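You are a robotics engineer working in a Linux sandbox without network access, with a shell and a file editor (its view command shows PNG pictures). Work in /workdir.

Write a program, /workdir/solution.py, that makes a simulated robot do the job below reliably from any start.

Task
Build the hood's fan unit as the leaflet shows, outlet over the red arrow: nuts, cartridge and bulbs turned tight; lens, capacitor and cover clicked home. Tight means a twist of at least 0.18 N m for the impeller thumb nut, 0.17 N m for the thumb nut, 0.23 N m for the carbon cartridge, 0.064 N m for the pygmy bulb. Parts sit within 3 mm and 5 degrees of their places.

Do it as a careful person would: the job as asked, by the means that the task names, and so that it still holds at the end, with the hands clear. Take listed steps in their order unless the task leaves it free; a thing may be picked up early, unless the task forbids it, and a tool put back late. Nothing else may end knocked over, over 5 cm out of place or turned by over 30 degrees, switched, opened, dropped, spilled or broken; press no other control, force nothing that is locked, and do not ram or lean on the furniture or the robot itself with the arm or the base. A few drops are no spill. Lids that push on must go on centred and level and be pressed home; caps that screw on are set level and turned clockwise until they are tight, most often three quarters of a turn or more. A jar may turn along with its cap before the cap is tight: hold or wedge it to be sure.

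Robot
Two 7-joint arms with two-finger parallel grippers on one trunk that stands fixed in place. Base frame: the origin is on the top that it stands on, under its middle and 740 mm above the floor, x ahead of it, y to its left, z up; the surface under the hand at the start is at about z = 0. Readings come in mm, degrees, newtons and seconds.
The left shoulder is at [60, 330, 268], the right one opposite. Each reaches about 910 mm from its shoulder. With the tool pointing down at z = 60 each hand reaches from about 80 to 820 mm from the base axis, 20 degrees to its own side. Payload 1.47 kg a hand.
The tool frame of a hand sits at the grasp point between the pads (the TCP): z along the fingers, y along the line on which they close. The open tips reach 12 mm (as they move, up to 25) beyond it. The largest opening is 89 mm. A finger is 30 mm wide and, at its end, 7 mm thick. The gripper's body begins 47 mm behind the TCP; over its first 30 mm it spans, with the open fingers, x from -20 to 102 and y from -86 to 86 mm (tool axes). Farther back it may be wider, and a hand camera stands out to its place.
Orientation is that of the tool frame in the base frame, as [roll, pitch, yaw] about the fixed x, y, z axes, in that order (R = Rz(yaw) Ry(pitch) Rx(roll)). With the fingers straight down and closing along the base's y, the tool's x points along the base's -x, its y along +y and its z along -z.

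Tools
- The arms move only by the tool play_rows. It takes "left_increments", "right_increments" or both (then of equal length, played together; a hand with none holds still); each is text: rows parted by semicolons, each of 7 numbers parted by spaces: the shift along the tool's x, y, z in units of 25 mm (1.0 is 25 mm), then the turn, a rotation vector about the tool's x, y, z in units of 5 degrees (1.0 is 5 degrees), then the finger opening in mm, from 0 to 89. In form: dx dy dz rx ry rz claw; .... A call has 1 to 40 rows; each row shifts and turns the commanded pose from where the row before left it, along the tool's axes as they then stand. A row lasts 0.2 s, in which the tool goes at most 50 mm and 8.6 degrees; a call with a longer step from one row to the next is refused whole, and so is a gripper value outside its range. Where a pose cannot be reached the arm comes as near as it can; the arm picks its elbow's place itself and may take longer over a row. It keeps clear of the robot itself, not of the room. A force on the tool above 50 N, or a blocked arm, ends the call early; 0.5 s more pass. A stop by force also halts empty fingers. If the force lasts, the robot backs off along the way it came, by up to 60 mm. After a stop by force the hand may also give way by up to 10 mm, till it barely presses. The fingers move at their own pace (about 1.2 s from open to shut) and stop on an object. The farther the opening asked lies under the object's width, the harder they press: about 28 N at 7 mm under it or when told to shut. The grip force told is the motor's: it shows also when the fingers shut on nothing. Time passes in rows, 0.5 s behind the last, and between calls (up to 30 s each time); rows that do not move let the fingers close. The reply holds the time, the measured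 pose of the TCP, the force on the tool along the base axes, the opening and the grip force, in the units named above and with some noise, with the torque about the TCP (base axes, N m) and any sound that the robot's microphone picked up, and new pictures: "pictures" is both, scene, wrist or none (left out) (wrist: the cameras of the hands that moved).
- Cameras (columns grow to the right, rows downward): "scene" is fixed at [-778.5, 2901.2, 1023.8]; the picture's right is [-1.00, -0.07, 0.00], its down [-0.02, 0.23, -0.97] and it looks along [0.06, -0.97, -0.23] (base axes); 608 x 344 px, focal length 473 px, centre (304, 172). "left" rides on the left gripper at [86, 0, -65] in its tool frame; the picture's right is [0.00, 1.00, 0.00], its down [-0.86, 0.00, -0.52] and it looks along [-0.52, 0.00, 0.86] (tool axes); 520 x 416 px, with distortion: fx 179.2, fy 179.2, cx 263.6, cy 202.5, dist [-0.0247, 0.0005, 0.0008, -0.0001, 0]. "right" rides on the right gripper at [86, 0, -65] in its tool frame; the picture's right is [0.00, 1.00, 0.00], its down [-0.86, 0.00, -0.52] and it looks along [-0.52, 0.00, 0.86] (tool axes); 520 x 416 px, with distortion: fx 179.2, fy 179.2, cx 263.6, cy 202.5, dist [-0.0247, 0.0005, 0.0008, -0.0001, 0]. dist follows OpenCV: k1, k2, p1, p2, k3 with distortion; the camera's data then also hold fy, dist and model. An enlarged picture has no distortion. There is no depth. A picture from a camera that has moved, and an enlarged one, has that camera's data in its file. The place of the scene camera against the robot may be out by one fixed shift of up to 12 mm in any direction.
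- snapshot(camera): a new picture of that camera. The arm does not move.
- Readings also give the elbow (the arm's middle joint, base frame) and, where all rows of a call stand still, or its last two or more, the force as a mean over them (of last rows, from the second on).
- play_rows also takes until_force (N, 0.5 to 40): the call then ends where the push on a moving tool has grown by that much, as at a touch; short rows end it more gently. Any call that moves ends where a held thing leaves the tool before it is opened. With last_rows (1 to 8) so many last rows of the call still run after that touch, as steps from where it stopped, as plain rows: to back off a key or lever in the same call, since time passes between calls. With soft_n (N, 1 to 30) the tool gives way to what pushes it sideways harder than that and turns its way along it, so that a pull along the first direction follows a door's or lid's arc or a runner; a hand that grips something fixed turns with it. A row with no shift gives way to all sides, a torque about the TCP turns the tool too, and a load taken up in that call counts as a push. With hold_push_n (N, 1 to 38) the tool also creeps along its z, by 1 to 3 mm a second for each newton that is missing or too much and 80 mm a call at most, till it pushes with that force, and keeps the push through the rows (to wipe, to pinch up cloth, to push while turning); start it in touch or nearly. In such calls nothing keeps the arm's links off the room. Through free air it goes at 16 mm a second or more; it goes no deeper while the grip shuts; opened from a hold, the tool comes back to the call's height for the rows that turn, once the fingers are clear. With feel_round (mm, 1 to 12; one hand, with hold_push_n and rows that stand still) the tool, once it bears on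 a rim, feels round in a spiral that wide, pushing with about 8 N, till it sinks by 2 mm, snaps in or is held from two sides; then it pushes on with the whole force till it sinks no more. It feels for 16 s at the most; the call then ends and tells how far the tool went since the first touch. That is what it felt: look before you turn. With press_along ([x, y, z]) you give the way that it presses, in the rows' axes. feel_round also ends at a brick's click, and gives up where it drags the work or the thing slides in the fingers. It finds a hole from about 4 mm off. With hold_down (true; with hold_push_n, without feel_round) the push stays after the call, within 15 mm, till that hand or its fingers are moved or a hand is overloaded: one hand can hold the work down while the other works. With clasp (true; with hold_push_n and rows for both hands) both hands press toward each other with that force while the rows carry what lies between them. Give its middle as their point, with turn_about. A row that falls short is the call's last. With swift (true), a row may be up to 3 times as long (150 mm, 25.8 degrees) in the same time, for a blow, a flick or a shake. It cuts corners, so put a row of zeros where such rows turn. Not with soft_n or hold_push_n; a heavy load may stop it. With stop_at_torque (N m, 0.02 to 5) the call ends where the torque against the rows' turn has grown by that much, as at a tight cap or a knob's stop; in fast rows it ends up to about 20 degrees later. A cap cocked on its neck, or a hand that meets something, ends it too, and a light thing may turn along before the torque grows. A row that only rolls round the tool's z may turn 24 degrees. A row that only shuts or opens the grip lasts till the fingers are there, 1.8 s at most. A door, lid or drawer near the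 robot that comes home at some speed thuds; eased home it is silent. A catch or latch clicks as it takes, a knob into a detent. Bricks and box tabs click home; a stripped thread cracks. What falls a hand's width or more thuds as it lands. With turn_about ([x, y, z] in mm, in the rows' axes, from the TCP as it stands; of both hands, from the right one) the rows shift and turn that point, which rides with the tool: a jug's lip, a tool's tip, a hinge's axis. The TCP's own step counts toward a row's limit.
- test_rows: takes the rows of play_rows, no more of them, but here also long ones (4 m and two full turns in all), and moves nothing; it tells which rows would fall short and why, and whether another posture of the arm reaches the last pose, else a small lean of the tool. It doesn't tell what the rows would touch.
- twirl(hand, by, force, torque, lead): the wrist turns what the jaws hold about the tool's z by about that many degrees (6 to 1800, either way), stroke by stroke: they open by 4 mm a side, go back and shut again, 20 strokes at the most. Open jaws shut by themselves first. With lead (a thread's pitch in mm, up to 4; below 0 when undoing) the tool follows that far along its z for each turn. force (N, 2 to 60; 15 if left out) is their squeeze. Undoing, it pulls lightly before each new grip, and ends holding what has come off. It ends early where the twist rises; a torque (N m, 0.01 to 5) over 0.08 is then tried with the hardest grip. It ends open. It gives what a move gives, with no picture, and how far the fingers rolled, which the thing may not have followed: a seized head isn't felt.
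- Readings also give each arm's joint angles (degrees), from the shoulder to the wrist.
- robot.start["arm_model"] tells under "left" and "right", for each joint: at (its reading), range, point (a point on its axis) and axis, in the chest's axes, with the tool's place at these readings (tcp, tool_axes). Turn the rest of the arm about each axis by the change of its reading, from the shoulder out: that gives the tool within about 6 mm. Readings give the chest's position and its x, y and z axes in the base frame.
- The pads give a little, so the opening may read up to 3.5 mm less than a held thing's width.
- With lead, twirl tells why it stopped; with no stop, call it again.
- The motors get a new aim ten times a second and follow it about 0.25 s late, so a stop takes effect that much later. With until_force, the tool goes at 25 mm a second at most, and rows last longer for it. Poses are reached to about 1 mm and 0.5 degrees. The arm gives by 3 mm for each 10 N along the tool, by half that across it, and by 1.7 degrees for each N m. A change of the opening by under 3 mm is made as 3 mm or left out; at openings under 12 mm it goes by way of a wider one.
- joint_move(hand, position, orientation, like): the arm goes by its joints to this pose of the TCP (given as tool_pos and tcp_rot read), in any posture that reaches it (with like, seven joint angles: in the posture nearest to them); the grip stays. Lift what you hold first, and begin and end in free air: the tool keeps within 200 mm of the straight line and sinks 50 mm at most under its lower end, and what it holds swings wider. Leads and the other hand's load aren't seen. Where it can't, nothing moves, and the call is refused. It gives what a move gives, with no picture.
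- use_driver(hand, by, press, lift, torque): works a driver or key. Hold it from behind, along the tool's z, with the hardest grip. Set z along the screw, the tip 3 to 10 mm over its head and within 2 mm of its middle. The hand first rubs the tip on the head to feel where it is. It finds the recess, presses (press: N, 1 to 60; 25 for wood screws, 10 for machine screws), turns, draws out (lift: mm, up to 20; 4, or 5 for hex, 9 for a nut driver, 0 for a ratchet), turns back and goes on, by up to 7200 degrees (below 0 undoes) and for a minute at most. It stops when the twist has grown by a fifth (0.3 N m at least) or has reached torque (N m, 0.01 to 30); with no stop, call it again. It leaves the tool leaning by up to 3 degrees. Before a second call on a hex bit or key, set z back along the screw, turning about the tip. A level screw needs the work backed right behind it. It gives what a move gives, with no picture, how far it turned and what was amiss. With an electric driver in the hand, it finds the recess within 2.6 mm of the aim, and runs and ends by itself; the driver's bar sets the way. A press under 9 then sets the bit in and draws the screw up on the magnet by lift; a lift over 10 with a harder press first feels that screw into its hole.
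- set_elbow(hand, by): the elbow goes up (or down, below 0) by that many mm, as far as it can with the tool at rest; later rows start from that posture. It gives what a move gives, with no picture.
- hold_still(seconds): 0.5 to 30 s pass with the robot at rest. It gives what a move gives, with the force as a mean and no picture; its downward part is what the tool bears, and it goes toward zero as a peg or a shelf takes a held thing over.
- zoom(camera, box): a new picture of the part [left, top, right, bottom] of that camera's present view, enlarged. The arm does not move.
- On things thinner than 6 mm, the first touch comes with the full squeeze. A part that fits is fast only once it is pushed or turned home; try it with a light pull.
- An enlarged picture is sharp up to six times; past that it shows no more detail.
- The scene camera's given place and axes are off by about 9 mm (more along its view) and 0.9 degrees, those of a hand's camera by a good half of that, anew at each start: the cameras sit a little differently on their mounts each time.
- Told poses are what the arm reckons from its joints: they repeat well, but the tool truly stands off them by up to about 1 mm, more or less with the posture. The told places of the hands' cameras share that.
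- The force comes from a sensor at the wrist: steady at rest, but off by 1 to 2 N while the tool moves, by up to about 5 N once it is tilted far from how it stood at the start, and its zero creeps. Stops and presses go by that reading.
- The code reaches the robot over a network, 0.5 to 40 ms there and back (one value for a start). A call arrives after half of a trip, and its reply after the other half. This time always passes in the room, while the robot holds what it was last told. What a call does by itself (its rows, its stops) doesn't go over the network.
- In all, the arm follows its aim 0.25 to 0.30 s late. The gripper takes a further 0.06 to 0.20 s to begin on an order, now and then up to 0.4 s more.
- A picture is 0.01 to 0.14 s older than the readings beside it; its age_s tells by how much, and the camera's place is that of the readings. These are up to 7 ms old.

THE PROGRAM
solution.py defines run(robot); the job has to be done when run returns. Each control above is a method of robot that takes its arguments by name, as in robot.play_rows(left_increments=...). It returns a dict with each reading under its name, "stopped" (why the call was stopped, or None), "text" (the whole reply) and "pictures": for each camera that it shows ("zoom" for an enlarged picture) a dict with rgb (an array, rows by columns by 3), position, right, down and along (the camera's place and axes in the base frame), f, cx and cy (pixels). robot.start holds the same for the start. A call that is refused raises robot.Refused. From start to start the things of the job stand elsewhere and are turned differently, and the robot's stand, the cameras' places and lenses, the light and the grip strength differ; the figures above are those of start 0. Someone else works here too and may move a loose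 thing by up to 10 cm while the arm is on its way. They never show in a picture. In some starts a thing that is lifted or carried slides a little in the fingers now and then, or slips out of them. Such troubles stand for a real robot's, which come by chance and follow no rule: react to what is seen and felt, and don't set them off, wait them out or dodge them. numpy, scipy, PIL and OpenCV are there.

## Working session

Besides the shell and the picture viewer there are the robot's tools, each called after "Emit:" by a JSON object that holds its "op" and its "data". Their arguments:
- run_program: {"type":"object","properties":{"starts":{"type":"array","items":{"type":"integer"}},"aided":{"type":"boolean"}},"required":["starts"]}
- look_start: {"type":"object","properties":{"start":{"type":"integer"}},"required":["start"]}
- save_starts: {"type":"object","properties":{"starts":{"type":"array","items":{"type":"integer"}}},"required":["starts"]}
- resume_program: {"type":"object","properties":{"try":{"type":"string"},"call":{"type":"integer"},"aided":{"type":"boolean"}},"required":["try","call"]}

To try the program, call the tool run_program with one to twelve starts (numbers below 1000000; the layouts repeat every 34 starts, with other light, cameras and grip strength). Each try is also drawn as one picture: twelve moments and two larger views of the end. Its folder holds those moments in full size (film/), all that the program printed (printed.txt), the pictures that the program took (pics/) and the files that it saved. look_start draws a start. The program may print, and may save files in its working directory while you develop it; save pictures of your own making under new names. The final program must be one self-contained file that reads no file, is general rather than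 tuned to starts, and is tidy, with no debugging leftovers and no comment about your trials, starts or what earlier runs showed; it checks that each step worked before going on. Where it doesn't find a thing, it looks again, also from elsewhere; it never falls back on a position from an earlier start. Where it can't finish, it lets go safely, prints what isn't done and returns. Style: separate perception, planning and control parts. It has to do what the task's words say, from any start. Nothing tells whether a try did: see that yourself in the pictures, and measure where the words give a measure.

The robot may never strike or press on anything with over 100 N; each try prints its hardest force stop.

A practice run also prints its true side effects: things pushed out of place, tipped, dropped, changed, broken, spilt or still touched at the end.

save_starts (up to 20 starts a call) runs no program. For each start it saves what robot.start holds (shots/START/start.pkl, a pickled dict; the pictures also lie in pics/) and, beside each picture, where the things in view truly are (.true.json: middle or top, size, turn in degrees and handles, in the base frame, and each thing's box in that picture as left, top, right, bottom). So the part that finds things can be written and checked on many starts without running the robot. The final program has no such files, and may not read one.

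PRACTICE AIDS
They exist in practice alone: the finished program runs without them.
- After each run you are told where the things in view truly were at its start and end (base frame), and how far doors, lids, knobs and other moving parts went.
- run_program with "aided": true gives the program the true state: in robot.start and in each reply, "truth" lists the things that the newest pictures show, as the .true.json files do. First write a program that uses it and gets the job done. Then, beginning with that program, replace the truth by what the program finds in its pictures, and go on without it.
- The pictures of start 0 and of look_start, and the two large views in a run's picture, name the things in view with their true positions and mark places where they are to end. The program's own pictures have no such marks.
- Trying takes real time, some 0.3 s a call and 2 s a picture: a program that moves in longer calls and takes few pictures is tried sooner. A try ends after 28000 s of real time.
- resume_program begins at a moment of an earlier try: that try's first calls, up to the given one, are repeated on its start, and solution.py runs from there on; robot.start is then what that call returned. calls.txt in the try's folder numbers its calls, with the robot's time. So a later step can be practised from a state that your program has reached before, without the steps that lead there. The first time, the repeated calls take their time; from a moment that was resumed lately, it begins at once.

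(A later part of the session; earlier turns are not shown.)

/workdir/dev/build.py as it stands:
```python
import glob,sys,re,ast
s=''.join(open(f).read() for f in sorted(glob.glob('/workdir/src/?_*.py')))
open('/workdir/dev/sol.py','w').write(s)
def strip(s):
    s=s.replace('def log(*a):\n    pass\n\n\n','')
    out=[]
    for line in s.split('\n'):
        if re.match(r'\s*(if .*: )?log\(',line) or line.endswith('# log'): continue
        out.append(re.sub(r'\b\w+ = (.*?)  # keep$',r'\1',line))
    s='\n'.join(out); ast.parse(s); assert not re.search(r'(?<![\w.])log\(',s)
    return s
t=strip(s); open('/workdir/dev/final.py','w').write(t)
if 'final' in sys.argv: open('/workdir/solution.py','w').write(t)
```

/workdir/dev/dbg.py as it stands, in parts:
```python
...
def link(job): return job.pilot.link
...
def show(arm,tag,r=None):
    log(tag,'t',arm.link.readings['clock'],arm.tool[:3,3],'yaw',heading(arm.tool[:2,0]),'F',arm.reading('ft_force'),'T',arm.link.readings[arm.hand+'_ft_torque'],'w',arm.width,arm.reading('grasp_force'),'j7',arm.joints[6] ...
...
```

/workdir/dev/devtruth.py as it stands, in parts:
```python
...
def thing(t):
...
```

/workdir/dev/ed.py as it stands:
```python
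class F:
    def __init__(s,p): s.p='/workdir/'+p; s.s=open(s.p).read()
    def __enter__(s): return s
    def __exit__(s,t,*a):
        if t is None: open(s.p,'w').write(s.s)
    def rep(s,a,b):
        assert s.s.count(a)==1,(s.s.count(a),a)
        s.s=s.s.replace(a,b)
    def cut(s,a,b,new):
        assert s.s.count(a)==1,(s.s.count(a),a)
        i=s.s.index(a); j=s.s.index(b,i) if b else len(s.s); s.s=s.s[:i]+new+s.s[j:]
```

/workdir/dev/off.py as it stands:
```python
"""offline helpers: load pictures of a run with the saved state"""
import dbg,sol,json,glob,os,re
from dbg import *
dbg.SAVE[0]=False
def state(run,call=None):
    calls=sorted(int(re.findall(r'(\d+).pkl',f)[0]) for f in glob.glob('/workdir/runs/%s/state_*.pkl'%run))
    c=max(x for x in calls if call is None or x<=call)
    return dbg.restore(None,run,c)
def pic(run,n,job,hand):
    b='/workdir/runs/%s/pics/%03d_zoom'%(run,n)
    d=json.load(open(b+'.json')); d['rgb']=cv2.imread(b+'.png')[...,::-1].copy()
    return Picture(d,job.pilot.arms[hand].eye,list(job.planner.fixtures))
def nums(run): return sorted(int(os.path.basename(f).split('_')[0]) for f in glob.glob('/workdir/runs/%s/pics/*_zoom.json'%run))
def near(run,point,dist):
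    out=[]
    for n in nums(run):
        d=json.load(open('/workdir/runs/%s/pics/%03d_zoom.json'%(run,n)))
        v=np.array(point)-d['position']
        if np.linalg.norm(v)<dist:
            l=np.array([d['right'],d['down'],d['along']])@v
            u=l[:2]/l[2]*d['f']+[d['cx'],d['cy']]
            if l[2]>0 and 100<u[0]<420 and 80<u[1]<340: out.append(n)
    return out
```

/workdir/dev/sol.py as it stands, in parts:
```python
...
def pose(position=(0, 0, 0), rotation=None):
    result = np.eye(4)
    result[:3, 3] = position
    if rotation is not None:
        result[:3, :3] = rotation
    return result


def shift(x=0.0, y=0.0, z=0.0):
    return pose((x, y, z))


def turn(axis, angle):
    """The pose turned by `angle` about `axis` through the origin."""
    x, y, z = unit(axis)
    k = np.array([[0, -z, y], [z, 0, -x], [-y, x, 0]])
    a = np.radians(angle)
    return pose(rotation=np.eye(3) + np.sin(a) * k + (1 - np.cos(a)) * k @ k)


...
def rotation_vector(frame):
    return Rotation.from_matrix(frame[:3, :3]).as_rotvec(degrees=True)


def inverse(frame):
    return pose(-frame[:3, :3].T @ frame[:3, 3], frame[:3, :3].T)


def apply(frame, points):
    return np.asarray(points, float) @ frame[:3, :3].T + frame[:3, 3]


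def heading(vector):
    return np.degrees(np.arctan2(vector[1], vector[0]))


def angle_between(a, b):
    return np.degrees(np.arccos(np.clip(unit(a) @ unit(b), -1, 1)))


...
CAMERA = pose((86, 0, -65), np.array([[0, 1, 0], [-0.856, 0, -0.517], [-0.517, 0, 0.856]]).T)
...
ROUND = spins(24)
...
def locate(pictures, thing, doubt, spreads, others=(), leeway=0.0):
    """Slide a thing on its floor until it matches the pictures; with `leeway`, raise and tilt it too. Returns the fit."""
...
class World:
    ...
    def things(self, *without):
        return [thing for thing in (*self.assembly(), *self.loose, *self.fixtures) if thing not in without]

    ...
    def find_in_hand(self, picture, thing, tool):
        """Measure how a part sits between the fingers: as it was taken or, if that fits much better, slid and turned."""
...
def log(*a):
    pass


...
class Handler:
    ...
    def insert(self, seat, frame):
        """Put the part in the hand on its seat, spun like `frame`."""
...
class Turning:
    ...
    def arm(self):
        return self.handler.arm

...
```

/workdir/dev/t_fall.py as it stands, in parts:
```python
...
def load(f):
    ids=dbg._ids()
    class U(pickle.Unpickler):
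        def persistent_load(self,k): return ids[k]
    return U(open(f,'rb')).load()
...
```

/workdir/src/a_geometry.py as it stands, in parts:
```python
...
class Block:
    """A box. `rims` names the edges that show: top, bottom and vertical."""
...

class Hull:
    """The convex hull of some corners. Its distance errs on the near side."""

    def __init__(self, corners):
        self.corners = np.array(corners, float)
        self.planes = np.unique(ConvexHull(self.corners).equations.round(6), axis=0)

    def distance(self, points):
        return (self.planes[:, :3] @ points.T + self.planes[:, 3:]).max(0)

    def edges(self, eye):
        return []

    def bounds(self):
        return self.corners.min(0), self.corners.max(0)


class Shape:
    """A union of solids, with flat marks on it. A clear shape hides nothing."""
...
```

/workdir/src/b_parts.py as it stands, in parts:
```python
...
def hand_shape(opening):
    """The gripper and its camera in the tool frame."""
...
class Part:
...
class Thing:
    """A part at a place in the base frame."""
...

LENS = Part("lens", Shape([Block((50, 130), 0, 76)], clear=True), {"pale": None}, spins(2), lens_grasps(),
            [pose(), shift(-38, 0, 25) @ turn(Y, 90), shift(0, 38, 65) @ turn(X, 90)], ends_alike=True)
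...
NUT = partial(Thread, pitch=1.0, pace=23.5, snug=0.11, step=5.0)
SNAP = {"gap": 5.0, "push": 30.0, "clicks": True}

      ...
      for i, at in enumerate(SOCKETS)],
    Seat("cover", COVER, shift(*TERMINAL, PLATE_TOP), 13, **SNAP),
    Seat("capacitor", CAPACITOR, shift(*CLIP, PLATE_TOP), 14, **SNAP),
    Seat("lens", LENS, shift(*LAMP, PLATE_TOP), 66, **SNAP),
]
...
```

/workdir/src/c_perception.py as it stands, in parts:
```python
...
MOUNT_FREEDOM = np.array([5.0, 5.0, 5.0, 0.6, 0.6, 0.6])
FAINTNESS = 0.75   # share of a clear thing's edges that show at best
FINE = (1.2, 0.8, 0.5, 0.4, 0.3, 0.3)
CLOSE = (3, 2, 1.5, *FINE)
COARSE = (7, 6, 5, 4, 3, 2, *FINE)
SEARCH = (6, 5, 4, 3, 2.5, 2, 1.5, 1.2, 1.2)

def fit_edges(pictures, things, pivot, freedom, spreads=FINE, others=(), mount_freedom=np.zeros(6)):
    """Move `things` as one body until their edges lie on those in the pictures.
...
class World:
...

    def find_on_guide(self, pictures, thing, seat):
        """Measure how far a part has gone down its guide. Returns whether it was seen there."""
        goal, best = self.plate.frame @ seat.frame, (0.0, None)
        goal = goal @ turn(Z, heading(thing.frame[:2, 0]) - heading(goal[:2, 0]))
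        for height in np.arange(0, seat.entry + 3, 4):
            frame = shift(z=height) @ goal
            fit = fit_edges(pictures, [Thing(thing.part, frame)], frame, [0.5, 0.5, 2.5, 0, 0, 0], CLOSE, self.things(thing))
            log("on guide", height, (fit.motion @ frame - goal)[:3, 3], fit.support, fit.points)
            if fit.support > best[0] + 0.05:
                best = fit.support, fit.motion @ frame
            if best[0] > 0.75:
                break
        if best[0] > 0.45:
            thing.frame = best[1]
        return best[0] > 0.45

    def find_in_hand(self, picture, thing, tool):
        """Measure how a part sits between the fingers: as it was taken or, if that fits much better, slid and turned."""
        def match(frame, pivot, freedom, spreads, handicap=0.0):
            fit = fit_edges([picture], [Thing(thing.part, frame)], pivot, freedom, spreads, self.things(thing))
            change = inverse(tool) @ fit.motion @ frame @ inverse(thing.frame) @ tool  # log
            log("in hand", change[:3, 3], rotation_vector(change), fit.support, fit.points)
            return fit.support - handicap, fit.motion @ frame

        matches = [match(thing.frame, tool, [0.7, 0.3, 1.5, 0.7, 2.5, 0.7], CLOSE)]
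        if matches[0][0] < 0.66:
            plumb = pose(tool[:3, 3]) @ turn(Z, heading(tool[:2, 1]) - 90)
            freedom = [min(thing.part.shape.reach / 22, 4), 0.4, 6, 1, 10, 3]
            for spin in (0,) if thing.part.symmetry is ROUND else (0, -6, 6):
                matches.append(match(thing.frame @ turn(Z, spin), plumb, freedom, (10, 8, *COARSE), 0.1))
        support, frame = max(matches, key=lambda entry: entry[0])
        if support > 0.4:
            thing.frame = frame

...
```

View /workdir/v/a.png

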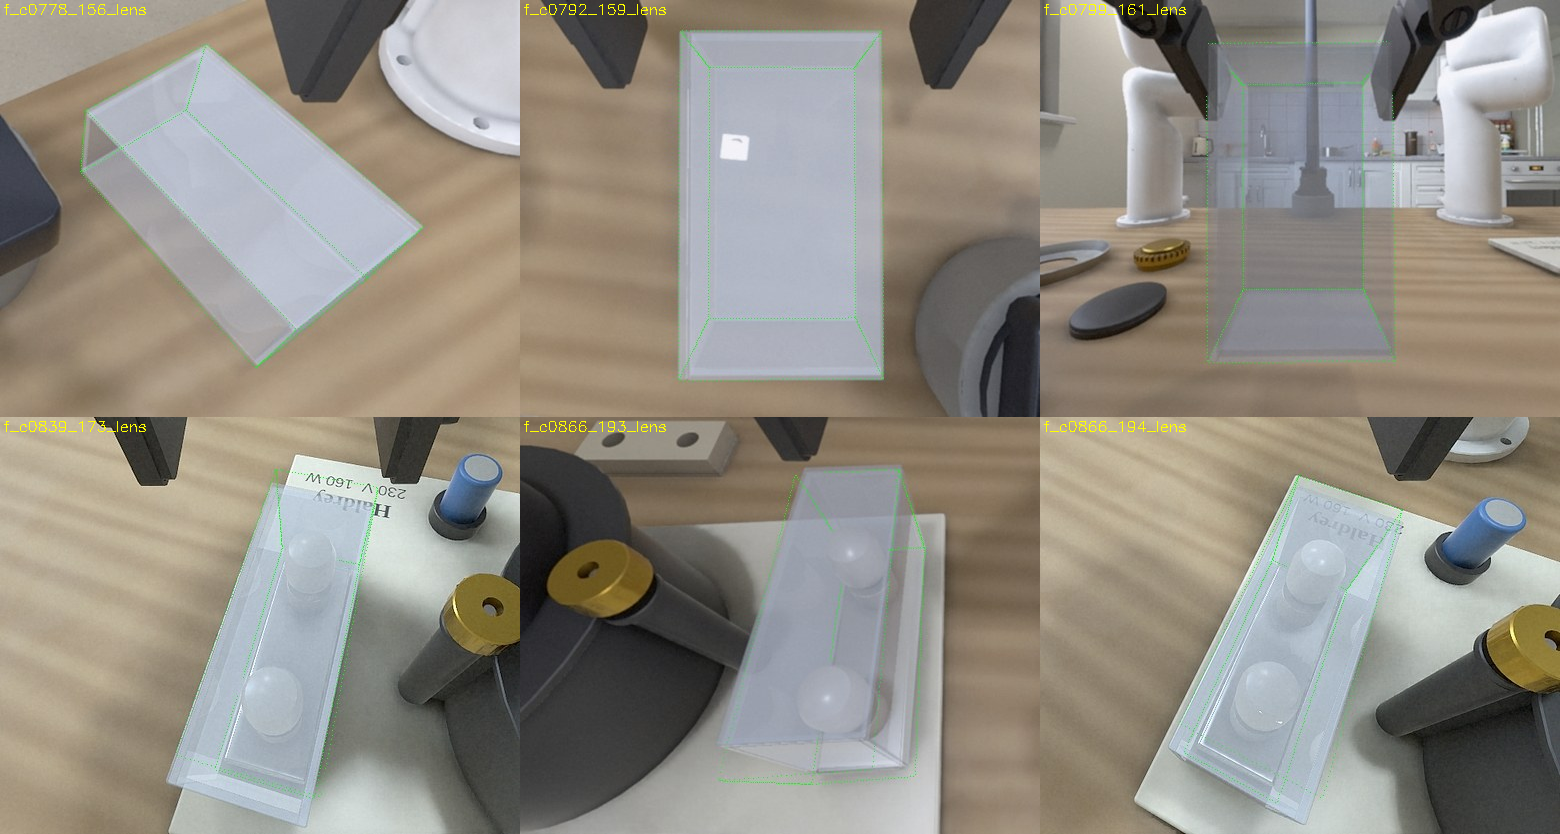

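```bash
cd /workdir/dev; cat > t_lens.py <<'E'
from off import *
import sys
class Case(Block):
    wall=0; zs=(1,1)
    def edges(self, eye):
        found = []
        for points, tangents in super().edges(eye):
            local = apply(self.back, points)
            faces = np.sign(local) * (np.abs(local) > self.half - 0.01)
            behind = (faces * apply(self.back, eye) < self.half).all(1, keepdims=True)
            f=faces.copy(); f[:,2]*=np.where(f[:,2]>0,self.zs[1],self.zs[0])
            found.append((points - self.wall * f * behind, tangents))
        return found
C=Case((50,130),0,76); sol.LENS.shape.solids[0]=C
S=[]
for run in sorted(os.path.basename(d) for d in glob.glob('/workdir/runs/040_*')):
    if run.endswith('189'): continue
    job=state(run); W=job.world
    lens=[t for t in W.loose if t.part is sol.LENS]
    if len(W.mounted)<15 or not lens: continue
    lens=lens[0]; allp=nums(run)
    goal=W.plate.frame@STEPS[-1].frame
    def hand(n):
        d=json.load(open('/workdir/runs/%s/pics/%03d_zoom.json'%(run,n))); return d
    for tag,fr in (('table',lens.frame),('seat',goal)):
        mid=apply(fr,sol.LENS.shape.middle)
        ns=[n for n in near(run,mid,330)]
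        ns=ns[-1:] if tag=='seat' else [n for n in ns if n>allp[-1]-40][:4]
        if tag=='seat' and run.endswith('196'): continue
        for n in ns:
            best=None
            for h in HANDS:
                p=pic(run,n,job,h); th=Thing(sol.LENS,fr); C.wall=1.5
                f=sol.locate([p],th,3,COARSE,W.things(lens))
                if best is None or f.support>best[0]: best=(f.support,p,th.frame)
            if best[0]>0.4: S.append((run,n,tag,best[1],best[2],W.things(lens)))
print(len(S))
V=[(0,(1,1)),(2,(1,1)),(2.5,(1,1)),(3,(1,1)),(3.5,(1,1)),(2.5,(0,0)),(3,(0,0)),(3,(0,1))]
R=[]
for run,n,tag,p,fr,oth in S:
    row=[]
    for C.wall,C.zs in V:
        th=Thing(sol.LENS,fr); f=sol.locate([p],th,2,CLOSE,oth); row.append(f.support)
    R.append(row); print(run,n,tag,np.array(row),flush=True)
print(V); print(np.mean(R,0))
E
OMP_NUM_THREADS=1 timeout 500 python t_lens.py 2>&1 | tail -45
```

```text
8
040_start188 884 seat [1.09 0.82 1.09 1.12 1.09 1.09 1.1  1.1 ]
040_start190 990 seat [1.05 0.95 0.95 1.   1.02 1.01 1.05 1.05]
040_start191 1004 seat [1.   1.09 1.11 1.1  1.07 1.12 1.11 1.11]
040_start192 967 seat [1.06 1.14 1.15 1.13 1.11 1.16 1.14 1.14]
040_start195 898 seat [0.9  0.81 0.95 1.06 1.18 1.05 1.18 1.18]
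040_start197 886 seat [0.91 0.95 1.02 0.98 0.92 1.04 1.   1.  ]
040_start198 849 seat [1.13 1.24 1.27 1.26 1.25 1.27 1.27 1.27]
040_start199 1152 seat [1.12 1.19 1.26 1.27 1.26 1.26 1.28 1.28]
[(0, (1, 1)), (2, (1, 1)), (2.5, (1, 1)), (3, (1, 1)), (3.5, (1, 1)), (2.5, (0, 0)), (3, (0, 0)), (3, (0, 1))]
[1.03 1.02 1.1  1.11 1.11 1.13 1.14 1.14]
```

```bash
cd /workdir/dev; python - <<'E'
s=open('t_lens.py').read()
s=s.replace("job=state(run); W=job.world","job=state(run); W=job.world; c0=dbg.CALLS[0]")
s=s.replace("[n for n in ns if n>allp[-1]-40][:4]","[n for n in ns if n>c0][:4]")
s=s.replace("for tag,fr in (('table',lens.frame),('seat',goal)):","for tag,fr in (('table',lens.frame),):")
s=s.replace("V=[(0,(1,1)),(2,(1,1)),(2.5,(1,1)),(3,(1,1)),(3.5,(1,1)),(2.5,(0,0)),(3,(0,0)),(3,(0,1))]","V=[(0,(1,1)),(2,(0,1)),(2.5,(0,1)),(3,(0,1)),(3.5,(0,1)),(3,(1,1)),(3,(0,0)),(3,(1,0))]")
open('t_lens.py','w').write(s)
E
OMP_NUM_THREADS=1 timeout 500 python t_lens.py 2>&1 | tail -45; ls ../runs/040_start196/pics | sed -n '1,3p'; ls ../runs/040_start196/pics | grep json | awk -F_ '$1>770 && $1<870' | tr '\n' ' '
```

```text
36
040_start188 828 table [0.97 0.96 0.96 0.95 0.95 0.95 0.79 0.79]
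040_start188 831 table [0.67 0.88 0.85 0.84 0.79 0.67 0.83 0.47]
040_start188 834 table [0.72 0.76 0.82 0.81 0.91 0.79 0.74 0.87]
040_start188 838 table [0.47 0.63 0.61 0.63 0.72 0.56 0.46 0.58]
040_start190 921 table [0.83 1.07 1.12 1.09 1.02 0.92 1.09 0.92]
040_start190 924 table [0.69 0.49 0.41 0.48 0.47 0.6  0.48 0.6 ]
040_start190 931 table [0.75 0.79 0.79 0.8  0.97 0.61 0.8  0.61]
040_start190 934 table [0.63 0.74 0.76 0.75 0.91 0.56 0.75 0.72]
040_start191 830 table [1.01 0.99 0.98 0.96 0.94 1.01 0.96 1.01]
040_start191 838 table [1.   1.02 0.98 1.   1.02 1.   1.04 1.04]
040_start191 847 table [0.93 0.73 0.79 0.74 0.76 0.75 0.79 0.96]
040_start191 849 table [0.7  0.75 0.72 0.76 0.75 0.69 0.78 0.92]
040_start192 916 table [0.93 1.   1.   0.95 0.99 0.95 1.05 1.05]
040_start192 919 table [0.76 0.55 0.72 0.78 0.8  0.62 0.83 0.86]
040_start192 922 table [0.67 0.53 0.68 0.73 0.75 0.62 0.8  0.84]
040_start192 925 table [0.68 0.79 0.73 0.68 0.62 0.64 0.8  0.89]
040_start195 818 table [0.72 0.75 0.75 0.72 0.71 0.72 0.72 0.72]
040_start195 821 table [0.79 0.81 0.78 0.77 0.77 0.77 0.77 0.77]
040_start195 824 table [0.6  0.59 0.59 0.6  0.6  0.6  0.79 0.8 ]
040_start195 826 table [0.55 0.55 0.55 0.55 0.55 0.55 0.77 0.77]
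040_start196 836 table [0.87 0.98 0.97 0.93 0.81 0.93 0.78 0.78]
040_start196 842 table [0.87 0.82 0.81 0.87 0.9  0.87 0.72 0.72]
040_start196 849 table [0.78 0.8  0.81 0.82 0.88 0.61 0.82 0.62]
040_start196 851 table [0.65 0.74 0.73 0.73 0.85 0.54 0.74 0.55]
040_start197 824 table [0.86 0.87 0.9  0.9  0.89 0.9  0.74 0.74]
040_start197 831 table [0.82 0.8  0.79 0.79 0.79 0.79 0.8  0.8 ]
040_start197 834 table [0.73 0.74 0.74 0.73 0.72 0.73 0.76 0.76]
040_start197 837 table [0.58 0.71 0.73 0.74 0.9  0.52 0.74 0.53]
040_start198 796 table [1.11 1.06 1.06 1.05 1.03 1.05 1.18 1.18]
040_start198 800 table [0.76 0.68 0.75 0.8  0.79 0.66 0.84 0.92]
040_start198 803 table [0.6  0.61 0.67 0.74 0.74 0.61 0.79 0.83]
040_start198 806 table [0.59 0.8  0.8  0.78 0.77 0.73 0.8  0.96]
040_start199 1101 table [0.88 0.91 0.91 0.84 0.83 0.84 0.69 0.69]
040_start199 1104 table [0.82 0.72 0.74 0.7  0.77 0.51 0.78 0.6 ]
040_start199 1107 table [0.77 0.79 0.78 0.74 0.82 0.55 0.78 0.59]
040_start199 1110 table [0.68 0.8  0.8  0.76 0.86 0.57 0.79 0.51]
[(0, (1, 1)), (2, (0, 1)), (2.5, (0, 1)), (3, (0, 1)), (3.5, (0, 1)), (3, (1, 1)), (3, (0, 0)), (3, (1, 0))]
[0.76 0.78 0.79 0.79 0.82 0.72 0.8  0.78]
000_left.json
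000_left.png
000_right.json
771_zoom.json 772_zoom.json 789_zoom.json 796_zoom.json 799_zoom.json 801_zoom.json 805_zoom.json 810_zoom.json 811_zoom.json 833_zoom.json 836_zoom.json 842_zoom.json 849_zoom.json 851_zoom.json 854_zoom.json 858_zoom.json 
```

```bash
cd /workdir/dev; ls ../runs/040_start196/pics | grep json | awk -F_ '$1>850 && $1<900' | tr '\n' ' '; cat > t_lens2.py <<'E'
exec(open('t_lens.py').read().split('S=[]')[0])
import re
sol.log=lambda *a:print('   ',*[round(float(x),2) if isinstance(x,(float,np.floating)) else x for x in a])
for run in sorted(os.path.basename(d) for d in glob.glob('/workdir/runs/040_*')):
    if run.endswith('189'): continue
    job=state(run); W=job.world; c0=dbg.CALLS[0]
    lens=[t for t in W.loose if t.part is sol.LENS][0]
    m=re.findall(r'== lens (\w+) (\d+) \S+ \S+ True',open('/workdir/runs/%s/printed.txt'%run).read())[0]
    hand,g=m[0],sol.LENS.grasps[int(m[1])]
    goal=W.plate.frame@STEPS[-1].frame
    for n in nums(run):
        if n<c0: continue
        d=json.load(open('/workdir/runs/%s/pics/%03d_zoom.json'%(run,n)))
        cam=pose(d['position'],np.array([d['right'],d['down'],d['along']]).T)
        tool=cam@inverse(CAMERA); fr=tool@inverse(g.frame)
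        if np.linalg.norm(fr[:3,3]-goal[:3,3]-[0,0,78])<9 and fr[2,2]>0.99:
            print(run,n,hand,m[1])
            p=pic(run,n,job,hand); p.blinds=[Thing(Part('h',hand_shape(round(g.width))[1]),tool),*p.blinds]
            for C.wall,C.zs in [(0,(0,0)),(3.2,(0,0)),(3.3,(0,1.1))]:
                print('  ',C.wall,C.zs); lens.frame=fr; W.find_in_hand(p,lens,tool)
            break
E
OMP_NUM_THREADS=1 timeout 500 python t_lens2.py 2>&1 | tail -90
```

```text
851_zoom.json 854_zoom.json 858_zoom.json 873_zoom.json 875_zoom.json 878_zoom.json 882_zoom.json 883_zoom.json 040_start188 867 left 11
   0 (0, 0)
    in hand [-0.66  0.1   0.03] [0.06 0.4  0.21] 0.85 469
   3.2 (0, 0)
    in hand [-0.47  0.04 -0.19] [-0.03  0.08  0.29] 1.11 468
   3.3 (0, 1.1)
    in hand [-0.42  0.04 -0.24] [-0.05  0.04  0.29] 1.04 468
040_start190 971 right 10
   0 (0, 0)
    in hand [-0.2   0.19  1.55] [-0.8  -0.1  -0.66] 0.71 599
   3.2 (0, 0)
    in hand [-0.29  0.1   1.59] [1.18 0.14 0.51] 0.93 645
   3.3 (0, 1.1)
    in hand [-0.34  0.13  1.61] [1.2  0.19 0.5 ] 0.93 645
040_start191 879 left 17
   0 (0, 0)
    in hand [ 0.18 -0.09  0.09] [0.14 0.43 0.05] 0.74 379
   3.2 (0, 0)
    in hand [ 0.38 -0.14 -0.13] [0.02 0.09 0.16] 1.06 380
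   3.3 (0, 1.1)
    in hand [ 0.26 -0.15 -0.02] [-0.01  0.26  0.21] 1.15 373
040_start192 947 right 17
   0 (0, 0)
    in hand [-0.63 -0.63  1.06] [-0.28 -1.2  -0.63] 0.59 388
    in hand [-4.38  0.09  3.39] [-1.92 -0.36 -2.2 ] 0.76 369
    in hand [-7.14  6.12  9.  ] [ 4.21 -0.34 -1.28] 0.45 388
    in hand [-2.03 -5.9  -3.78] [-5.66  0.43 -3.48] 0.67 403
   3.2 (0, 0)
    in hand [-2.23  0.33  1.98] [ 0.21 -1.21  0.05] 0.77 380
   3.3 (0, 1.1)
    in hand [-3.19  0.    2.61] [ 0.12 -0.87 -0.11] 0.83 373
040_start195 851 right 11
   0 (0, 0)
    in hand [0.37 0.06 0.26] [-0.02  0.28 -0.15] 0.69 471
   3.2 (0, 0)
    in hand [ 0.32 -0.06 -0.32] [-0.14  0.56  0.08] 1.09 470
   3.3 (0, 1.1)
    in hand [ 0.21 -0.06 -0.48] [-0.15  0.64  0.08] 1.08 470
040_start196 882 left 17
   0 (0, 0)
    in hand [-0.46  0.1   1.06] [-0.78  0.69 -1.19] 0.96 431
   3.2 (0, 0)
    in hand [ 0.19 -0.12  0.62] [-0.32 -0.35 -0.12] 1.04 450
   3.3 (0, 1.1)
    in hand [-0.17 -0.2   0.83] [-0.47  0.28 -0.03] 1.1 436
040_start197 866 left 17
   0 (0, 0)
    in hand [ 0.46 -0.03  0.8 ] [-0.33  0.36  0.41] 0.63 372
    in hand [ 0.45 -0.07  0.94] [-1.42  2.02 -0.76] 0.73 368
    in hand [ 3.1   5.94 -1.02] [ 1.5   1.87 -1.66] 0.54 392
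    in hand [ 2.09 -5.59 -1.17] [-3.49  2.24 -2.13] 0.67 396
   3.2 (0, 0)
    in hand [ 0.63 -0.06  0.44] [-0.5   0.08  0.38] 0.98 371
   3.3 (0, 1.1)
    in hand [ 0.4  -0.07  0.63] [-0.51  0.34  0.4 ] 1.04 365
040_start198 832 right 17
   0 (0, 0)
    in hand [-1.22 -0.56  3.  ] [ 0.34 -0.53 -0.84] 0.68 361
   3.2 (0, 0)
    in hand [ 1.04  0.1  -2.75] [-0.07 -0.27  0.03] 1.16 361
   3.3 (0, 1.1)
    in hand [ 0.81  0.05 -2.56] [-0.12 -0.01  0.06] 1.15 354
040_start199 1133 right 23
   0 (0, 0)
    in hand [-0.3   0.15 -0.29] [-0.04 -0.11 -0.78] 0.86 403
   3.2 (0, 0)
    in hand [-0.26 -0.31 -0.27] [-0.16 -0.14 -0.17] 0.79 423
   3.3 (0, 1.1)
    in hand [-0.25 -0.1  -0.31] [ 0.01 -0.1  -0.37] 0.9 409
```

```bash
cd /workdir; for d in runs/03[5-9]* runs/040*; do grep -m1 -o "('lens', [0-9.]*" $d/printed.txt | cut -d' ' -f2; done | sort -n | tr '\n' ' '; echo; cat runs/0[34]*/printed.txt | grep "confirm lens" | awk '{print $(NF-2)}' | sort -n | head -30 | tr '\n' ' '; echo;  for d in runs/040*; do awk '/SAVED before lens/{p=1} p' $d/printed.txt | grep -E "pushed|pressed|HEARD" | head -5| cut -c1-70 | tr '\n' '|'; echo; done; sed -n '/^def line/,/^class Round/p' src/a_geometry.py; sed -n '/^def gaps/,/^class Picture/p;/^def overlap/,/^def /p' src/c_perception.py | head -60
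```

```text
0.2 0.2 0.21 0.21 0.21 0.21 0.21 0.22 0.22 0.23 0.24 0.24 0.24 0.24 0.24 0.25 0.25 0.25 0.25 0.25 0.25 0.25 0.27 0.27 0.28 0.29 0.32 0.32 0.32 0.5 0.56 0.57 0.58 0.59 0.64 0.64 0.69 0.7 0.74 0.74 0.74 0.75 0.75 0.75 0.78 0.78 0.79 0.79 0.79 0.81 0.81 0.83 0.83 0.84 0.86 0.86 0.86 0.87 0.87 0.9 0.9 0.9 0.92 0.92 0.92 0.93 0.94 0.95 0.95 0.98 1.0 1.01 1.03 1.04 1.05 1.06 1.07 
0.201 0.228 0.266 0.336 0.349 0.455 0.456 0.464 0.474 0.493 0.505 0.505 0.508 0.512 0.516 0.517 0.519 0.521 0.522 0.523 0.523 0.527 0.527 0.528 0.529 0.53 0.531 0.531 0.532 0.537 
[811 1311] pushed 3 [-0.02  0.69  0.76] [-0.6  0.1  0.4]|[820 1325] HEARD ['heard: snap']|[820 1325] pressed 30.0 [ 0.62  0.5  -2.  ] [-0.4 -0.2 -0.4] True|

[910 1481] pushed 3 [-0.1  -0.56  7.97] [0.3 0.3 0.5]|[911 1482] pushed 8 [ 0.2  -0.36  7.97] [-0.3  0.   0.9]|[913 1487] pushed 8 [ 1.2   1.04 -0.73] [-0.9 -1.   5. ]|[921 1500] HEARD ['heard: snap']|[921 1500] pressed 30.0 [ 0.52  0.44 -0.53] [-0.6 -0.6  1.6] True|
[818 1310] pushed 3 [-0.37 -0.35  4.66] [-0.7  0.1  0.6]|[827 1326] pressed 30.0 [ 1.14 -0.46  4.32] [-0.4 -0.5  2.2] True|[828 1328] pressed 39.0 [ 1.34 -0.76  4.12] [-0.8  0.1  3.5] True|[865 1387] pressed 30.0 [0.74 0.04 3.92] [0.1 0.2 2.7] True|[866 1389] pressed 39.0 [0.94 0.14 3.92] [-0.3  0.8  4.5] True|
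[887 1400] pushed 3 [0.66 0.38 7.89] [ 0.3 -1.   1.2]|[888 1401] pushed 8 [1.06 0.38 7.19] [-0.1 -1.3  0.8]|[890 1407] pushed 8 [1.86 0.38 0.89] [-0.2 -1.4  0.7]|[899 1421] HEARD ['heard: snap']|[899 1421] pressed 30.0 [ 1.    0.86 -0.55] [ 0.4 -1.9  0.3] True|
[793 1280] pushed 3 [ 0.21 -0.47  8.05] [-0.2 -0.5  0.5]|[794 1281] pushed 8 [ 0.51 -0.97  7.35] [-0.2 -0.3  1.5]|[796 1291] pushed 8 [0.31 0.83 1.15] [-0.5 -0.6  0.7]|[804 1304] HEARD ['heard: snap']|[804 1304] pressed 30.0 [ 0.99  0.2  -0.79] [-1.2 -1.3  2. ] True|
[825 1265] pushed 3 [-0.55 -0.95  5.36] [-0.2  0.6  0. ]|[826 1266] pushed 8 [-0.35 -0.15  4.36] [-0.3  0.4  0. ]|[834 1278] pressed 30.0 [1.23 0.09 5.36] [-0.2 -0.2  2. ] True|[835 1281] pressed 39.0 [ 0.83 -0.41  5.36] [-0.7  0.3  4.8] True|
[813 1256] pushed 3 [-0.67  0.06  6.41] [-0.8 -1.1  0. ]|[814 1257] pushed 8 [-0.37 -0.44  1.31] [-2.  -1.9  1. ]|[824 1273] HEARD ['heard: snap']|[824 1273] pressed 30.0 [ 1.08  0.61 -0.59] [-1.8 -0.6  2.1] True|
[778 1180] pushed 3 [-0.05 -0.45  1.6 ] [0.3 0.2 1.1]|[786 1192] HEARD ['heard: snap']|[786 1192] pressed 30.0 [0.67 0.44 0.1 ] [ 0.1 -0.8  2.2] True|
[1062 1757] pushed 3 [-0.44 -1.47  7.75] [-2.   1.3  0.6]|[1063 1759] pushed 8 [ 0.76 -1.17  2.25] [-1.8  1.8  2.8]|[1072 1773] HEARD ['heard: snap']|[1072 1773] pressed 30.0 [0.64 0.47 0.39] [-2.7  1.2  2.6] True|
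def line(a, b):
    """Points and tangents along a straight edge."""
    a, b = np.array(a, float), np.array(b, float)
    n = sample_count(np.linalg.norm(b - a))
    return a + (np.arange(n)[:, None] + 0.5) / n * (b - a), np.tile(unit(b - a), (n, 1))


def circle(x, y, z, radius, span=(0, 360)):
    """Points and tangents along a level circle or arc."""
    n = sample_count(max(np.radians(span[1] - span[0]) * radius, 24))
    a = np.radians(span[0] + (np.arange(n) + 0.5) / n * (span[1] - span[0]))
    points = np.stack([x + radius * np.cos(a), y + radius * np.sin(a), np.full(n, z)], 1)
    return points, np.stack([-np.sin(a), np.cos(a), np.zeros(n)], 1)


def outline(corners):
    return [line(a, b) for a, b in zip(corners, [*corners[1:], corners[0]])]


def prism_distance(across, along):
    return np.hypot(np.maximum(across, 0), np.maximum(along, 0)) + np.minimum(np.maximum(across, along), 0)


class Round:
def overlap(first, second):
    """Whether two things claim the same space, even with the first raised off whatever it lies on."""
    if np.linalg.norm(first.middle - second.middle) > first.part.shape.reach + second.part.shape.reach:
        return False
    first = Thing(first.part, shift(z=2) @ first.frame)
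    return any((b.part.shape.distance(apply(inverse(b.frame), a.surface())) < 0).mean() > 0.25
               for a, b in ((first, second), (second, first)))


def gaps(thing, others):
def gaps(thing, others):
    """A thing's surface, and how far each point of it keeps from the table and from what else could bear it."""
    points = thing.surface()
    near = [other for other in others if other.part is not LEAFLET
            and math.dist(other.middle, thing.middle) < other.part.shape.reach + thing.part.shape.reach]
    distances = [other.part.shape.distance(apply(inverse(other.frame), points)) for other in near]
    return points, np.min([points[:, 2], *distances], 0)


def unsteadiness(thing, others):
    """From 0 to 1: how unlikely a thing is to lie so, because it floats, is sunk into something or would topple."""
    points, gap = gaps(thing, others)
    footing = points[gap < max(gap.min(), 0) + 4, :2] - thing.middle[:2]
    overhang = -np.max(footing @ polar(1, np.arange(0, 360, 30)), 0).min()
    return min(0.04 * max(abs(gap.min()) - 1.5, 0) + np.clip(0.015 * (overhang - 3), 0, 0.2), 1)


def locate(pictures, thing, doubt, spreads, others=(), leeway=0.0):
    """Slide a thing on its floor until it matches the pictures; with `leeway`, raise and tilt it too. Returns the fit."""
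    pictures = [picture for picture in pictures if picture.shows(thing.surface()[::20]).any()] or pictures[:1]
    spins_freely = thing.part.symmetry is ROUND and abs(thing.frame[2, 2]) > 0.9
    freedom = doubt * LEVEL + YAW * (not spins_freely) * np.degrees(doubt / min(thing.part.shape.reach, 60))
    fit = fit_edges(pictures, [thing], pose(thing.middle), freedom + leeway * ASKEW, spreads, others)
    thing.frame = fit.motion @ thing.frame
    return fit


def colour_share(pictures, colour, thing, others):
    """The share of a thing's upper half that shows in a colour; None if it is mostly out of sight."""
    points = thing.surface()
    points = points[points[:, 2] > thing.middle[2]]
    points, seen = points[::1 + len(points) // 150], []
    for picture in pictures:
        columns, rows = np.round(picture.project(points[picture.shows(points, others)])[0].T).astype(int)
        seen.extend(picture.colours[colour][rows, columns] / 255)
    return np.mean(seen) if len(seen) > 0.4 * len(points) else None


def sightings(chart, part, count=1):
    """Likely places for a part that the known things leave free, as (merit, thing), best first."""
    tries = 4 * count + 3
    guesses = [guess for rest in range(len(part.rests)) for guess in chart.guesses(part, rest, tries + 4)]
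    if part is BULB:
        frames = [thing.frame @ nest for thing in chart.known if thing.part is HOLDER for nest in NESTS]
        guesses += [((colour_share(chart.pictures, "pale", Thing(BULB, frame), chart.known) or 0) ** 2, frame) for frame in frames]
    guesses = [(score, Thing(part, frame)) for score, frame in sorted(guesses, key=lambda guess: -guess[0])]
    guesses = [(score, thing) for score, thing in guesses if not any(overlap(thing, other) for other in chart.known)]
    rated = []
    for score, thing in guesses[:tries]:
        fit = locate(chart.pictures, thing, 4, SEARCH, chart.known)
```

```bash
cd /workdir; python - <<'E'
import sys; sys.path.insert(0,'dev')
from ed import F
with F('src/a_geometry.py') as f:
    f.rep('''class Hull:
''','''class Case(Block):
    """A clear box with walls of this thickness. On its far side, the edges inside the walls are those that show."""

    def __init__(self, size, height, wall):
        super().__init__(size, 0, height)
        self.wall = np.array([wall, wall, 0.0])

    def edges(self, eye):
        found = []
        for points, tangents in super().edges(eye):
            local = apply(self.back, points)
            faces = np.sign(local) * (np.abs(local) > self.half - 0.01)
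            far = (faces * apply(self.back, eye) < self.half).all(1, keepdims=True)
            found.append((points - far * faces * self.wall, tangents))
        return found


class Hull:
''')
with F('src/b_parts.py') as f:
    f.rep('Shape([Block((50, 130), 0, 76)], clear=True)','Shape([Case((50, 130), 76, 3.2)], clear=True)')
    f.rep('''SNAP = {"gap": 5.0, "push": 30.0, "clicks": True}''','''SNAP = {"push": 30.0, "clicks": True}''')
    f.rep('PLATE_TOP), 13, **SNAP','PLATE_TOP), 13, 5.0, **SNAP')
    f.rep('PLATE_TOP), 14, **SNAP','PLATE_TOP), 14, 5.0, **SNAP')
    f.rep('PLATE_TOP), 66, **SNAP','PLATE_TOP), 66, 4.0, **SNAP')
with F('src/c_perception.py') as f:
    f.rep('FAINTNESS = 0.75 ','FAINTNESS = 0.82 ')
E
python dev/build.py; head -5 runs/040_start196/calls.txt | cut -c1-150; grep -c zoom runs/040_start196/calls.txt; ls runs/040_start196/pics/*zoom.json | wc -l; cat runs/040_start196/pics/882_zoom.json | tr -d ' \n' | cut -c1-400; grep zoom runs/040_start196/calls.txt | sed -n '100,102p' | cut -c1-100
```

```text
1 3.7 s joint_move
2 8.3 s joint_move
3 9.2 s play_rows
4 9.2 s zoom
5 9.2 s zoom
617
617
{"position":[526.5,293.5,141.0],"right":[0.0564,-0.9984,0.0011],"down":[-0.2427,-0.0126,0.97],"along":[-0.9684,-0.055,-0.243],"f":315.9,"cx":248.7,"cy":149.4,"age_s":0.042}
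208 273.7 s zoom
211 280.4 s zoom
213 283.2 s zoom
```

```bash
cd /workdir; python - <<'E'
import sys; sys.path.insert(0,'dev')
from ed import F
with F('src/c_perception.py') as f:
    f.cut('''    def find_on_guide(self, pictures, thing, seat):''','''    def find_in_hand(self, picture, thing, tool):''','''    def find_on_guide(self, pictures, thing, seat):
        """Measure how a part sits on its guide: straight or, if that fits much better, askew. Returns whether it is there."""
        goal, best = self.plate.frame @ seat.frame, (0.0, None)
        goal = goal @ turn(Z, heading(thing.frame[:2, 0]) - heading(goal[:2, 0]))
        straight = [0.5, 0.5, 2.5, 0, 0, 0], CLOSE, 0.0
        askew = [4, 4, 4, 5, 5, 4 * (thing.part.symmetry is not ROUND)], WIDE, 0.2
        for heights, (freedom, spreads, handicap) in ((np.arange(0, seat.entry + 3, 4), straight), ((3, 9, 16), askew)):
            for height in heights if best[0] < 0.75 else ():
                guess = Thing(thing.part, shift(z=height) @ goal)
                fit = fit_edges(pictures, [guess], pose(guess.middle), freedom, spreads, self.things(thing))
                log("on guide", height, (fit.motion @ guess.frame - goal)[:3, 3], rotation_vector(fit.motion), fit.support, fit.points)
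                if fit.support - handicap > best[0] + 0.05:
                    best = fit.support - handicap, fit.motion @ guess.frame
                if best[0] > 0.75:
                    break
        if best[0] > 0.45:
            thing.frame = best[1]
        return best[0] > 0.45

''')
    f.rep('plumb, freedom, (10, 8, *COARSE), 0.1))','plumb, freedom, WIDE, 0.1))')
    f.rep('''SEARCH = (6, 5''','''WIDE = (10, 8, *COARSE)
SEARCH = (6, 5''')
E
python dev/build.py; cd dev; cat >> off.py <<'E'
def zoom_times(run):
    ts=[float(l.split()[1]) for l in open('/workdir/runs/%s/calls.txt'%run) if l.split()[-1]=='zoom' or ' zoom' in l]
    return list(zip(nums(run),ts))
def states(run): return sorted(int(re.findall(r'(\d+).pkl',f)[0]) for f in glob.glob('/workdir/runs/%s/state_*.pkl'%run))
def pic_with_hand(run,n,job,hand,width):
    p=pic(run,n,job,hand); d=json.load(open('/workdir/runs/%s/pics/%03d_zoom.json'%(run,n)))
    tool=pose(d['position'],np.array([d['right'],d['down'],d['along']]).T)@inverse(CAMERA)
    p.blinds=[Thing(Part('h',hand_shape(round(width))[1]),tool),*p.blinds]; return p
E
cat > t_guide.py <<'E'
from off import *
import sys
L=[]; sol.log=lambda *a:L.append(a)
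for run in sys.argv[1:]:
    Z_=zoom_times(run); out=[]
    for c in states(run)[1:]:
        job=state(run,c); W=job.world; seat=list(W.mounted)[-1]; arm=job.handler.arm
        T=job.pilot.link.readings['clock']; n=[n for n,t in Z_ if t<=T+0.25][-1]
        th=Thing(seat.part,W.plate.frame@W.mounted.pop(seat)); goal=W.plate.frame@seat.frame
        p=pic_with_hand(run,n,job,arm.hand,arm.width); L.clear()
        ok=W.find_on_guide([p],th,seat)
        st=max([l[4] for l in L if l[1] not in (3,9) and np.abs(l[3]).max()<0.1]); lo=[l for l in L if np.abs(l[3]).max()>=0.1]
        d=(th.frame-goal)[:3,3]; tilt=angle_between(th.frame[:3,2],Z)
        if lo: print(run,seat.name,ok,'%.2f'%st,'loose',[round(float(l[4]),2) for l in lo],d,'%.1f'%tilt,flush=True)
E
export OMP_NUM_THREADS=1; (timeout 550 python t_guide.py 040_start188 040_start190 040_start191 040_start192 > /tmp/g0.txt 2>&1 & timeout 550 python t_guide.py 040_start195 040_start196 040_start197 040_start198 040_start199 > /tmp/g1.txt 2>&1; wait); cat /tmp/g0.txt /tmp/g1.txt
```

```text
040_start188 cartridge True 0.73 loose [0.86, 0.88, 0.88] [0.43 0.08 0.18] 0.0
040_start190 cartridge True 0.66 loose [0.79, 0.8, 0.81] [ 1.12  0.23 -0.45] 0.1
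040_start190 bulb 1 True 0.73 loose [0.8, 0.79, 0.15] [-0.83  0.28  0.62] 0.1
040_start190 cover True 0.65 loose [0.99] [ 1.78 -1.94 -2.72] 1.2
040_start191 cartridge True 0.74 loose [0.86, 0.87, 0.64] [ 1.44  0.5  -0.17] 0.1
040_start192 cartridge True 0.67 loose [0.81, 0.81, 0.82] [ 0.52 -0.14  0.02] 0.1
040_start192 bulb 2 True 0.76 loose [0.84, 0.8, 0.19] [0.39 0.37 0.68] 0.1
040_start192 cover True 0.65 loose [0.99] [ 0.54  0.07 -1.86] 0.3
040_start195 cartridge True 0.71 loose [0.85, 0.83, 0.47] [-0.24  0.54 -0.33] 0.1
040_start195 bulb 2 True 0.71 loose [0.76, 0.48, 0.31] [-0.08  0.41  0.25] 0.1
040_start196 guard True 0.73 loose [0.95, 0.95, 0.77] [-1.71 -1.26 -0.05] 0.0
040_start196 cartridge True 0.69 loose [0.84, 0.82, 0.84] [-0.99 -0.59 -0.2 ] 0.0
040_start197 motor True 0.69 loose [0.75, 0.76, 0.75] [ 0.09  0.03 -0.95] 0.2
040_start197 cartridge True 0.65 loose [0.84, 0.84, 0.82] [ 0.44  0.46 -0.65] 0.2
040_start197 bulb 2 True 0.76 loose [0.8, 0.79, 0.11] [0.2  0.   1.09] 0.2
040_start197 cover True 0.64 loose [0.94, 0.96, 0.96] [ 1.18 -1.43 -3.05] 0.5
040_start198 bulb 2 True 0.73 loose [0.88, 0.88, 0.24] [ 0.57  0.11 -0.1 ] 0.1
040_start199 bulb 1 True 0.72 loose [0.83, 0.81, 0.28] [-1.14  0.17  0.52] 0.2
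```

```bash
cd /workdir; sed -n '/    def mount/,/^$/p' src/c_perception.py; cd dev; cat > t_guide2.py <<'E'
from off import *
import sys,re
sol.log=lambda *a:print('   ',*[round(float(x),2) if isinstance(x,(float,np.floating)) else x for x in a]) if (a[1] in (3,9) or a[1]<9 or np.abs(a[3]).max()>0.1) else None
for run in sys.argv[1:]:
    Z_=zoom_times(run); job=state(run); W=job.world; seat=STEPS[-1]
    txt=open('/workdir/runs/%s/printed.txt'%run).read()
    lens=[t for t in W.loose if t.part is sol.LENS][0]; goal=W.plate.frame@seat.frame
    for i,T in enumerate(re.findall(r'\[\d+ (\d+)\] fitted lens',txt)[:3]):
        ns=[n for n,t in Z_ if t<=float(T)+0.6][-(2 if i==1 else 1):]
        best=None
        print(run,T,ns)
        import itertools
        for hs in [('left',)*len(ns)]:
            ps=[pic_with_hand(run,n,job,h,89 if i==1 else 44) for n,h in zip(ns,hs)]
            lens.frame=goal; ok=W.find_on_guide(ps,lens,seat); print(hs,ok,(lens.frame-goal)[:3,3],lens.middle,angle_between(lens.frame[:3,2],Z))
E
OMP_NUM_THREADS=1 timeout 300 python t_guide2.py 040_start196 040_start191 040_start195
```

```text
    def mount(self, thing, seat):
        """Count a part as fitted."""
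        spin = heading(thing.frame[:2, 0]) - heading((self.plate.frame @ seat.frame)[:2, 0])
        self.loose.remove(thing)
        self.mounted[seat] = seat.frame @ turn(Z, spin)

040_start196 1284 [900]
    on guide 0 [ 1.63 -0.61  4.51] [ 0.  0. -0.] 0.89 439
('left',) True [ 1.63 -0.61  4.51] [362.03 285.72  54.87] 0.04110689996681938
040_start196 1319 [919, 928]
    on guide 0 [ 1.12 -0.63 -0.24] [ 0.  0. -0.] 0.45 690
    on guide 4 [-0.07 -0.97  5.  ] [-0.  0. -0.] 0.47 956
    on guide 8 [ 0.   -0.95  5.05] [-0.  0. -0.] 0.47 955
    on guide 3 [ 3.37 -1.07  0.61] [ 0.27  5.21 -1.43] 0.69 811
    on guide 9 [ 3.39 -1.06  0.57] [ 0.24  5.21 -1.41] 0.68 806
    on guide 16 [ 3.35 -1.01  0.67] [ 0.33  5.23 -1.41] 0.7 831
('left', 'left') True [ 3.35 -1.01  0.67] [367.22 285.05  50.88] 5.206163619360583
040_start191 1331 [897]
    on guide 0 [ 1.17 -0.06  6.22] [ 0.  0. -0.] 0.55 481
    on guide 4 [1.23 1.07 6.14] [ 0.  0. -0.] 0.74 521
    on guide 8 [1.02 1.   6.47] [ 0.  0. -0.] 0.72 519
    on guide 3 [2.27 1.93 2.68] [-0.01  3.31  0.29] 0.95 505
    on guide 9 [0.48 1.71 4.74] [0.99 4.51 0.81] 0.83 524
    on guide 16 [1.44 1.39 6.13] [1.12 3.99 0.74] 0.84 534
('left',) True [1.23 1.07 6.14] [323.4  227.57  56.56] 0.08986300663315964
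040_start191 1370 [918, 927]
    on guide 0 [0.42 1.07 3.04] [-0. -0. -0.] 0.3 1014
    on guide 4 [0.54 0.92 5.39] [ 0. -0.  0.] 0.35 1024
    on guide 8 [1.08 0.72 7.77] [ 0. -0. -0.] 0.32 1096
    on guide 3 [ 8.76  5.82 -3.88] [0.34 2.3  1.14] 0.61 750
    on guide 9 [ 6.15  4.82 -3.69] [-0.56  3.57  0.4 ] 0.7 751
    on guide 16 [ 5.87  4.86 -3.55] [-0.5   3.56  0.52] 0.71 770
('left', 'left') True [ 6.15  4.82 -3.69] [330.68 231.71  46.66] 3.6638038159443824
040_start191 1392 [937]
    on guide 0 [ 0.16 -0.5  -3.41] [0. 0. 0.] 0.45 364
    on guide 4 [-0.35  1.14  1.73] [0. 0. 0.] 0.49 462
    on guide 8 [-0.34  1.23  2.  ] [0. 0. 0.] 0.5 462
    on guide 3 [4.45 1.79 3.66] [-0.51  2.78  0.96] 1.08 464
('left',) True [4.45 1.79 3.66] [328.46 228.65  54.04] 2.8818106472892153
040_start195 1307 [869]
    on guide 0 [-0.24  0.28  0.47] [-0. -0. -0.] 0.22 448
    on guide 4 [-0.09 -0.14  7.06] [ 0. -0. -0.] 0.11 477
    on guide 8 [ 0.09 -0.55  8.17] [-0.  0.  0.] 0.27 533
    on guide 3 [ 4.45 -8.79  1.77] [-2.97 -7.49  3.2 ] 0.42 439
    on guide 9 [ 3.65 -6.3   7.68] [-3.62 -7.05  4.74] 0.34 472
    on guide 16 [ 2.96 -6.48 14.65] [-6.53 -7.22  3.82] 0.36 492
('left',) False [0. 0. 0.] [ 362.98 -127.03   50.07] 0.06374516487841313
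040_start195 1348 [895, 898]
    on guide 0 [ 1.61 -0.26  0.18] [0. 0. 0.] 0.53 795
    on guide 4 [ 0.2 -0.3  1.5] [ 0. -0.  0.] 0.59 800
    on guide 8 [-0.06 -0.07  4.78] [ 0. -0.  0.] 0.45 899
    on guide 3 [-9.45 -0.56  3.98] [0.41 6.83 1.27] 0.48 840
    on guide 9 [-10.19  -0.45   3.23] [0.45 6.43 1.28] 0.46 796
    on guide 16 [-7.38 -0.25  5.04] [0.7  3.94 1.16] 0.43 882
('left', 'left') True [ 0.2 -0.3  1.5] [ 363.18 -127.33   51.57] 0.06374510829772632
```

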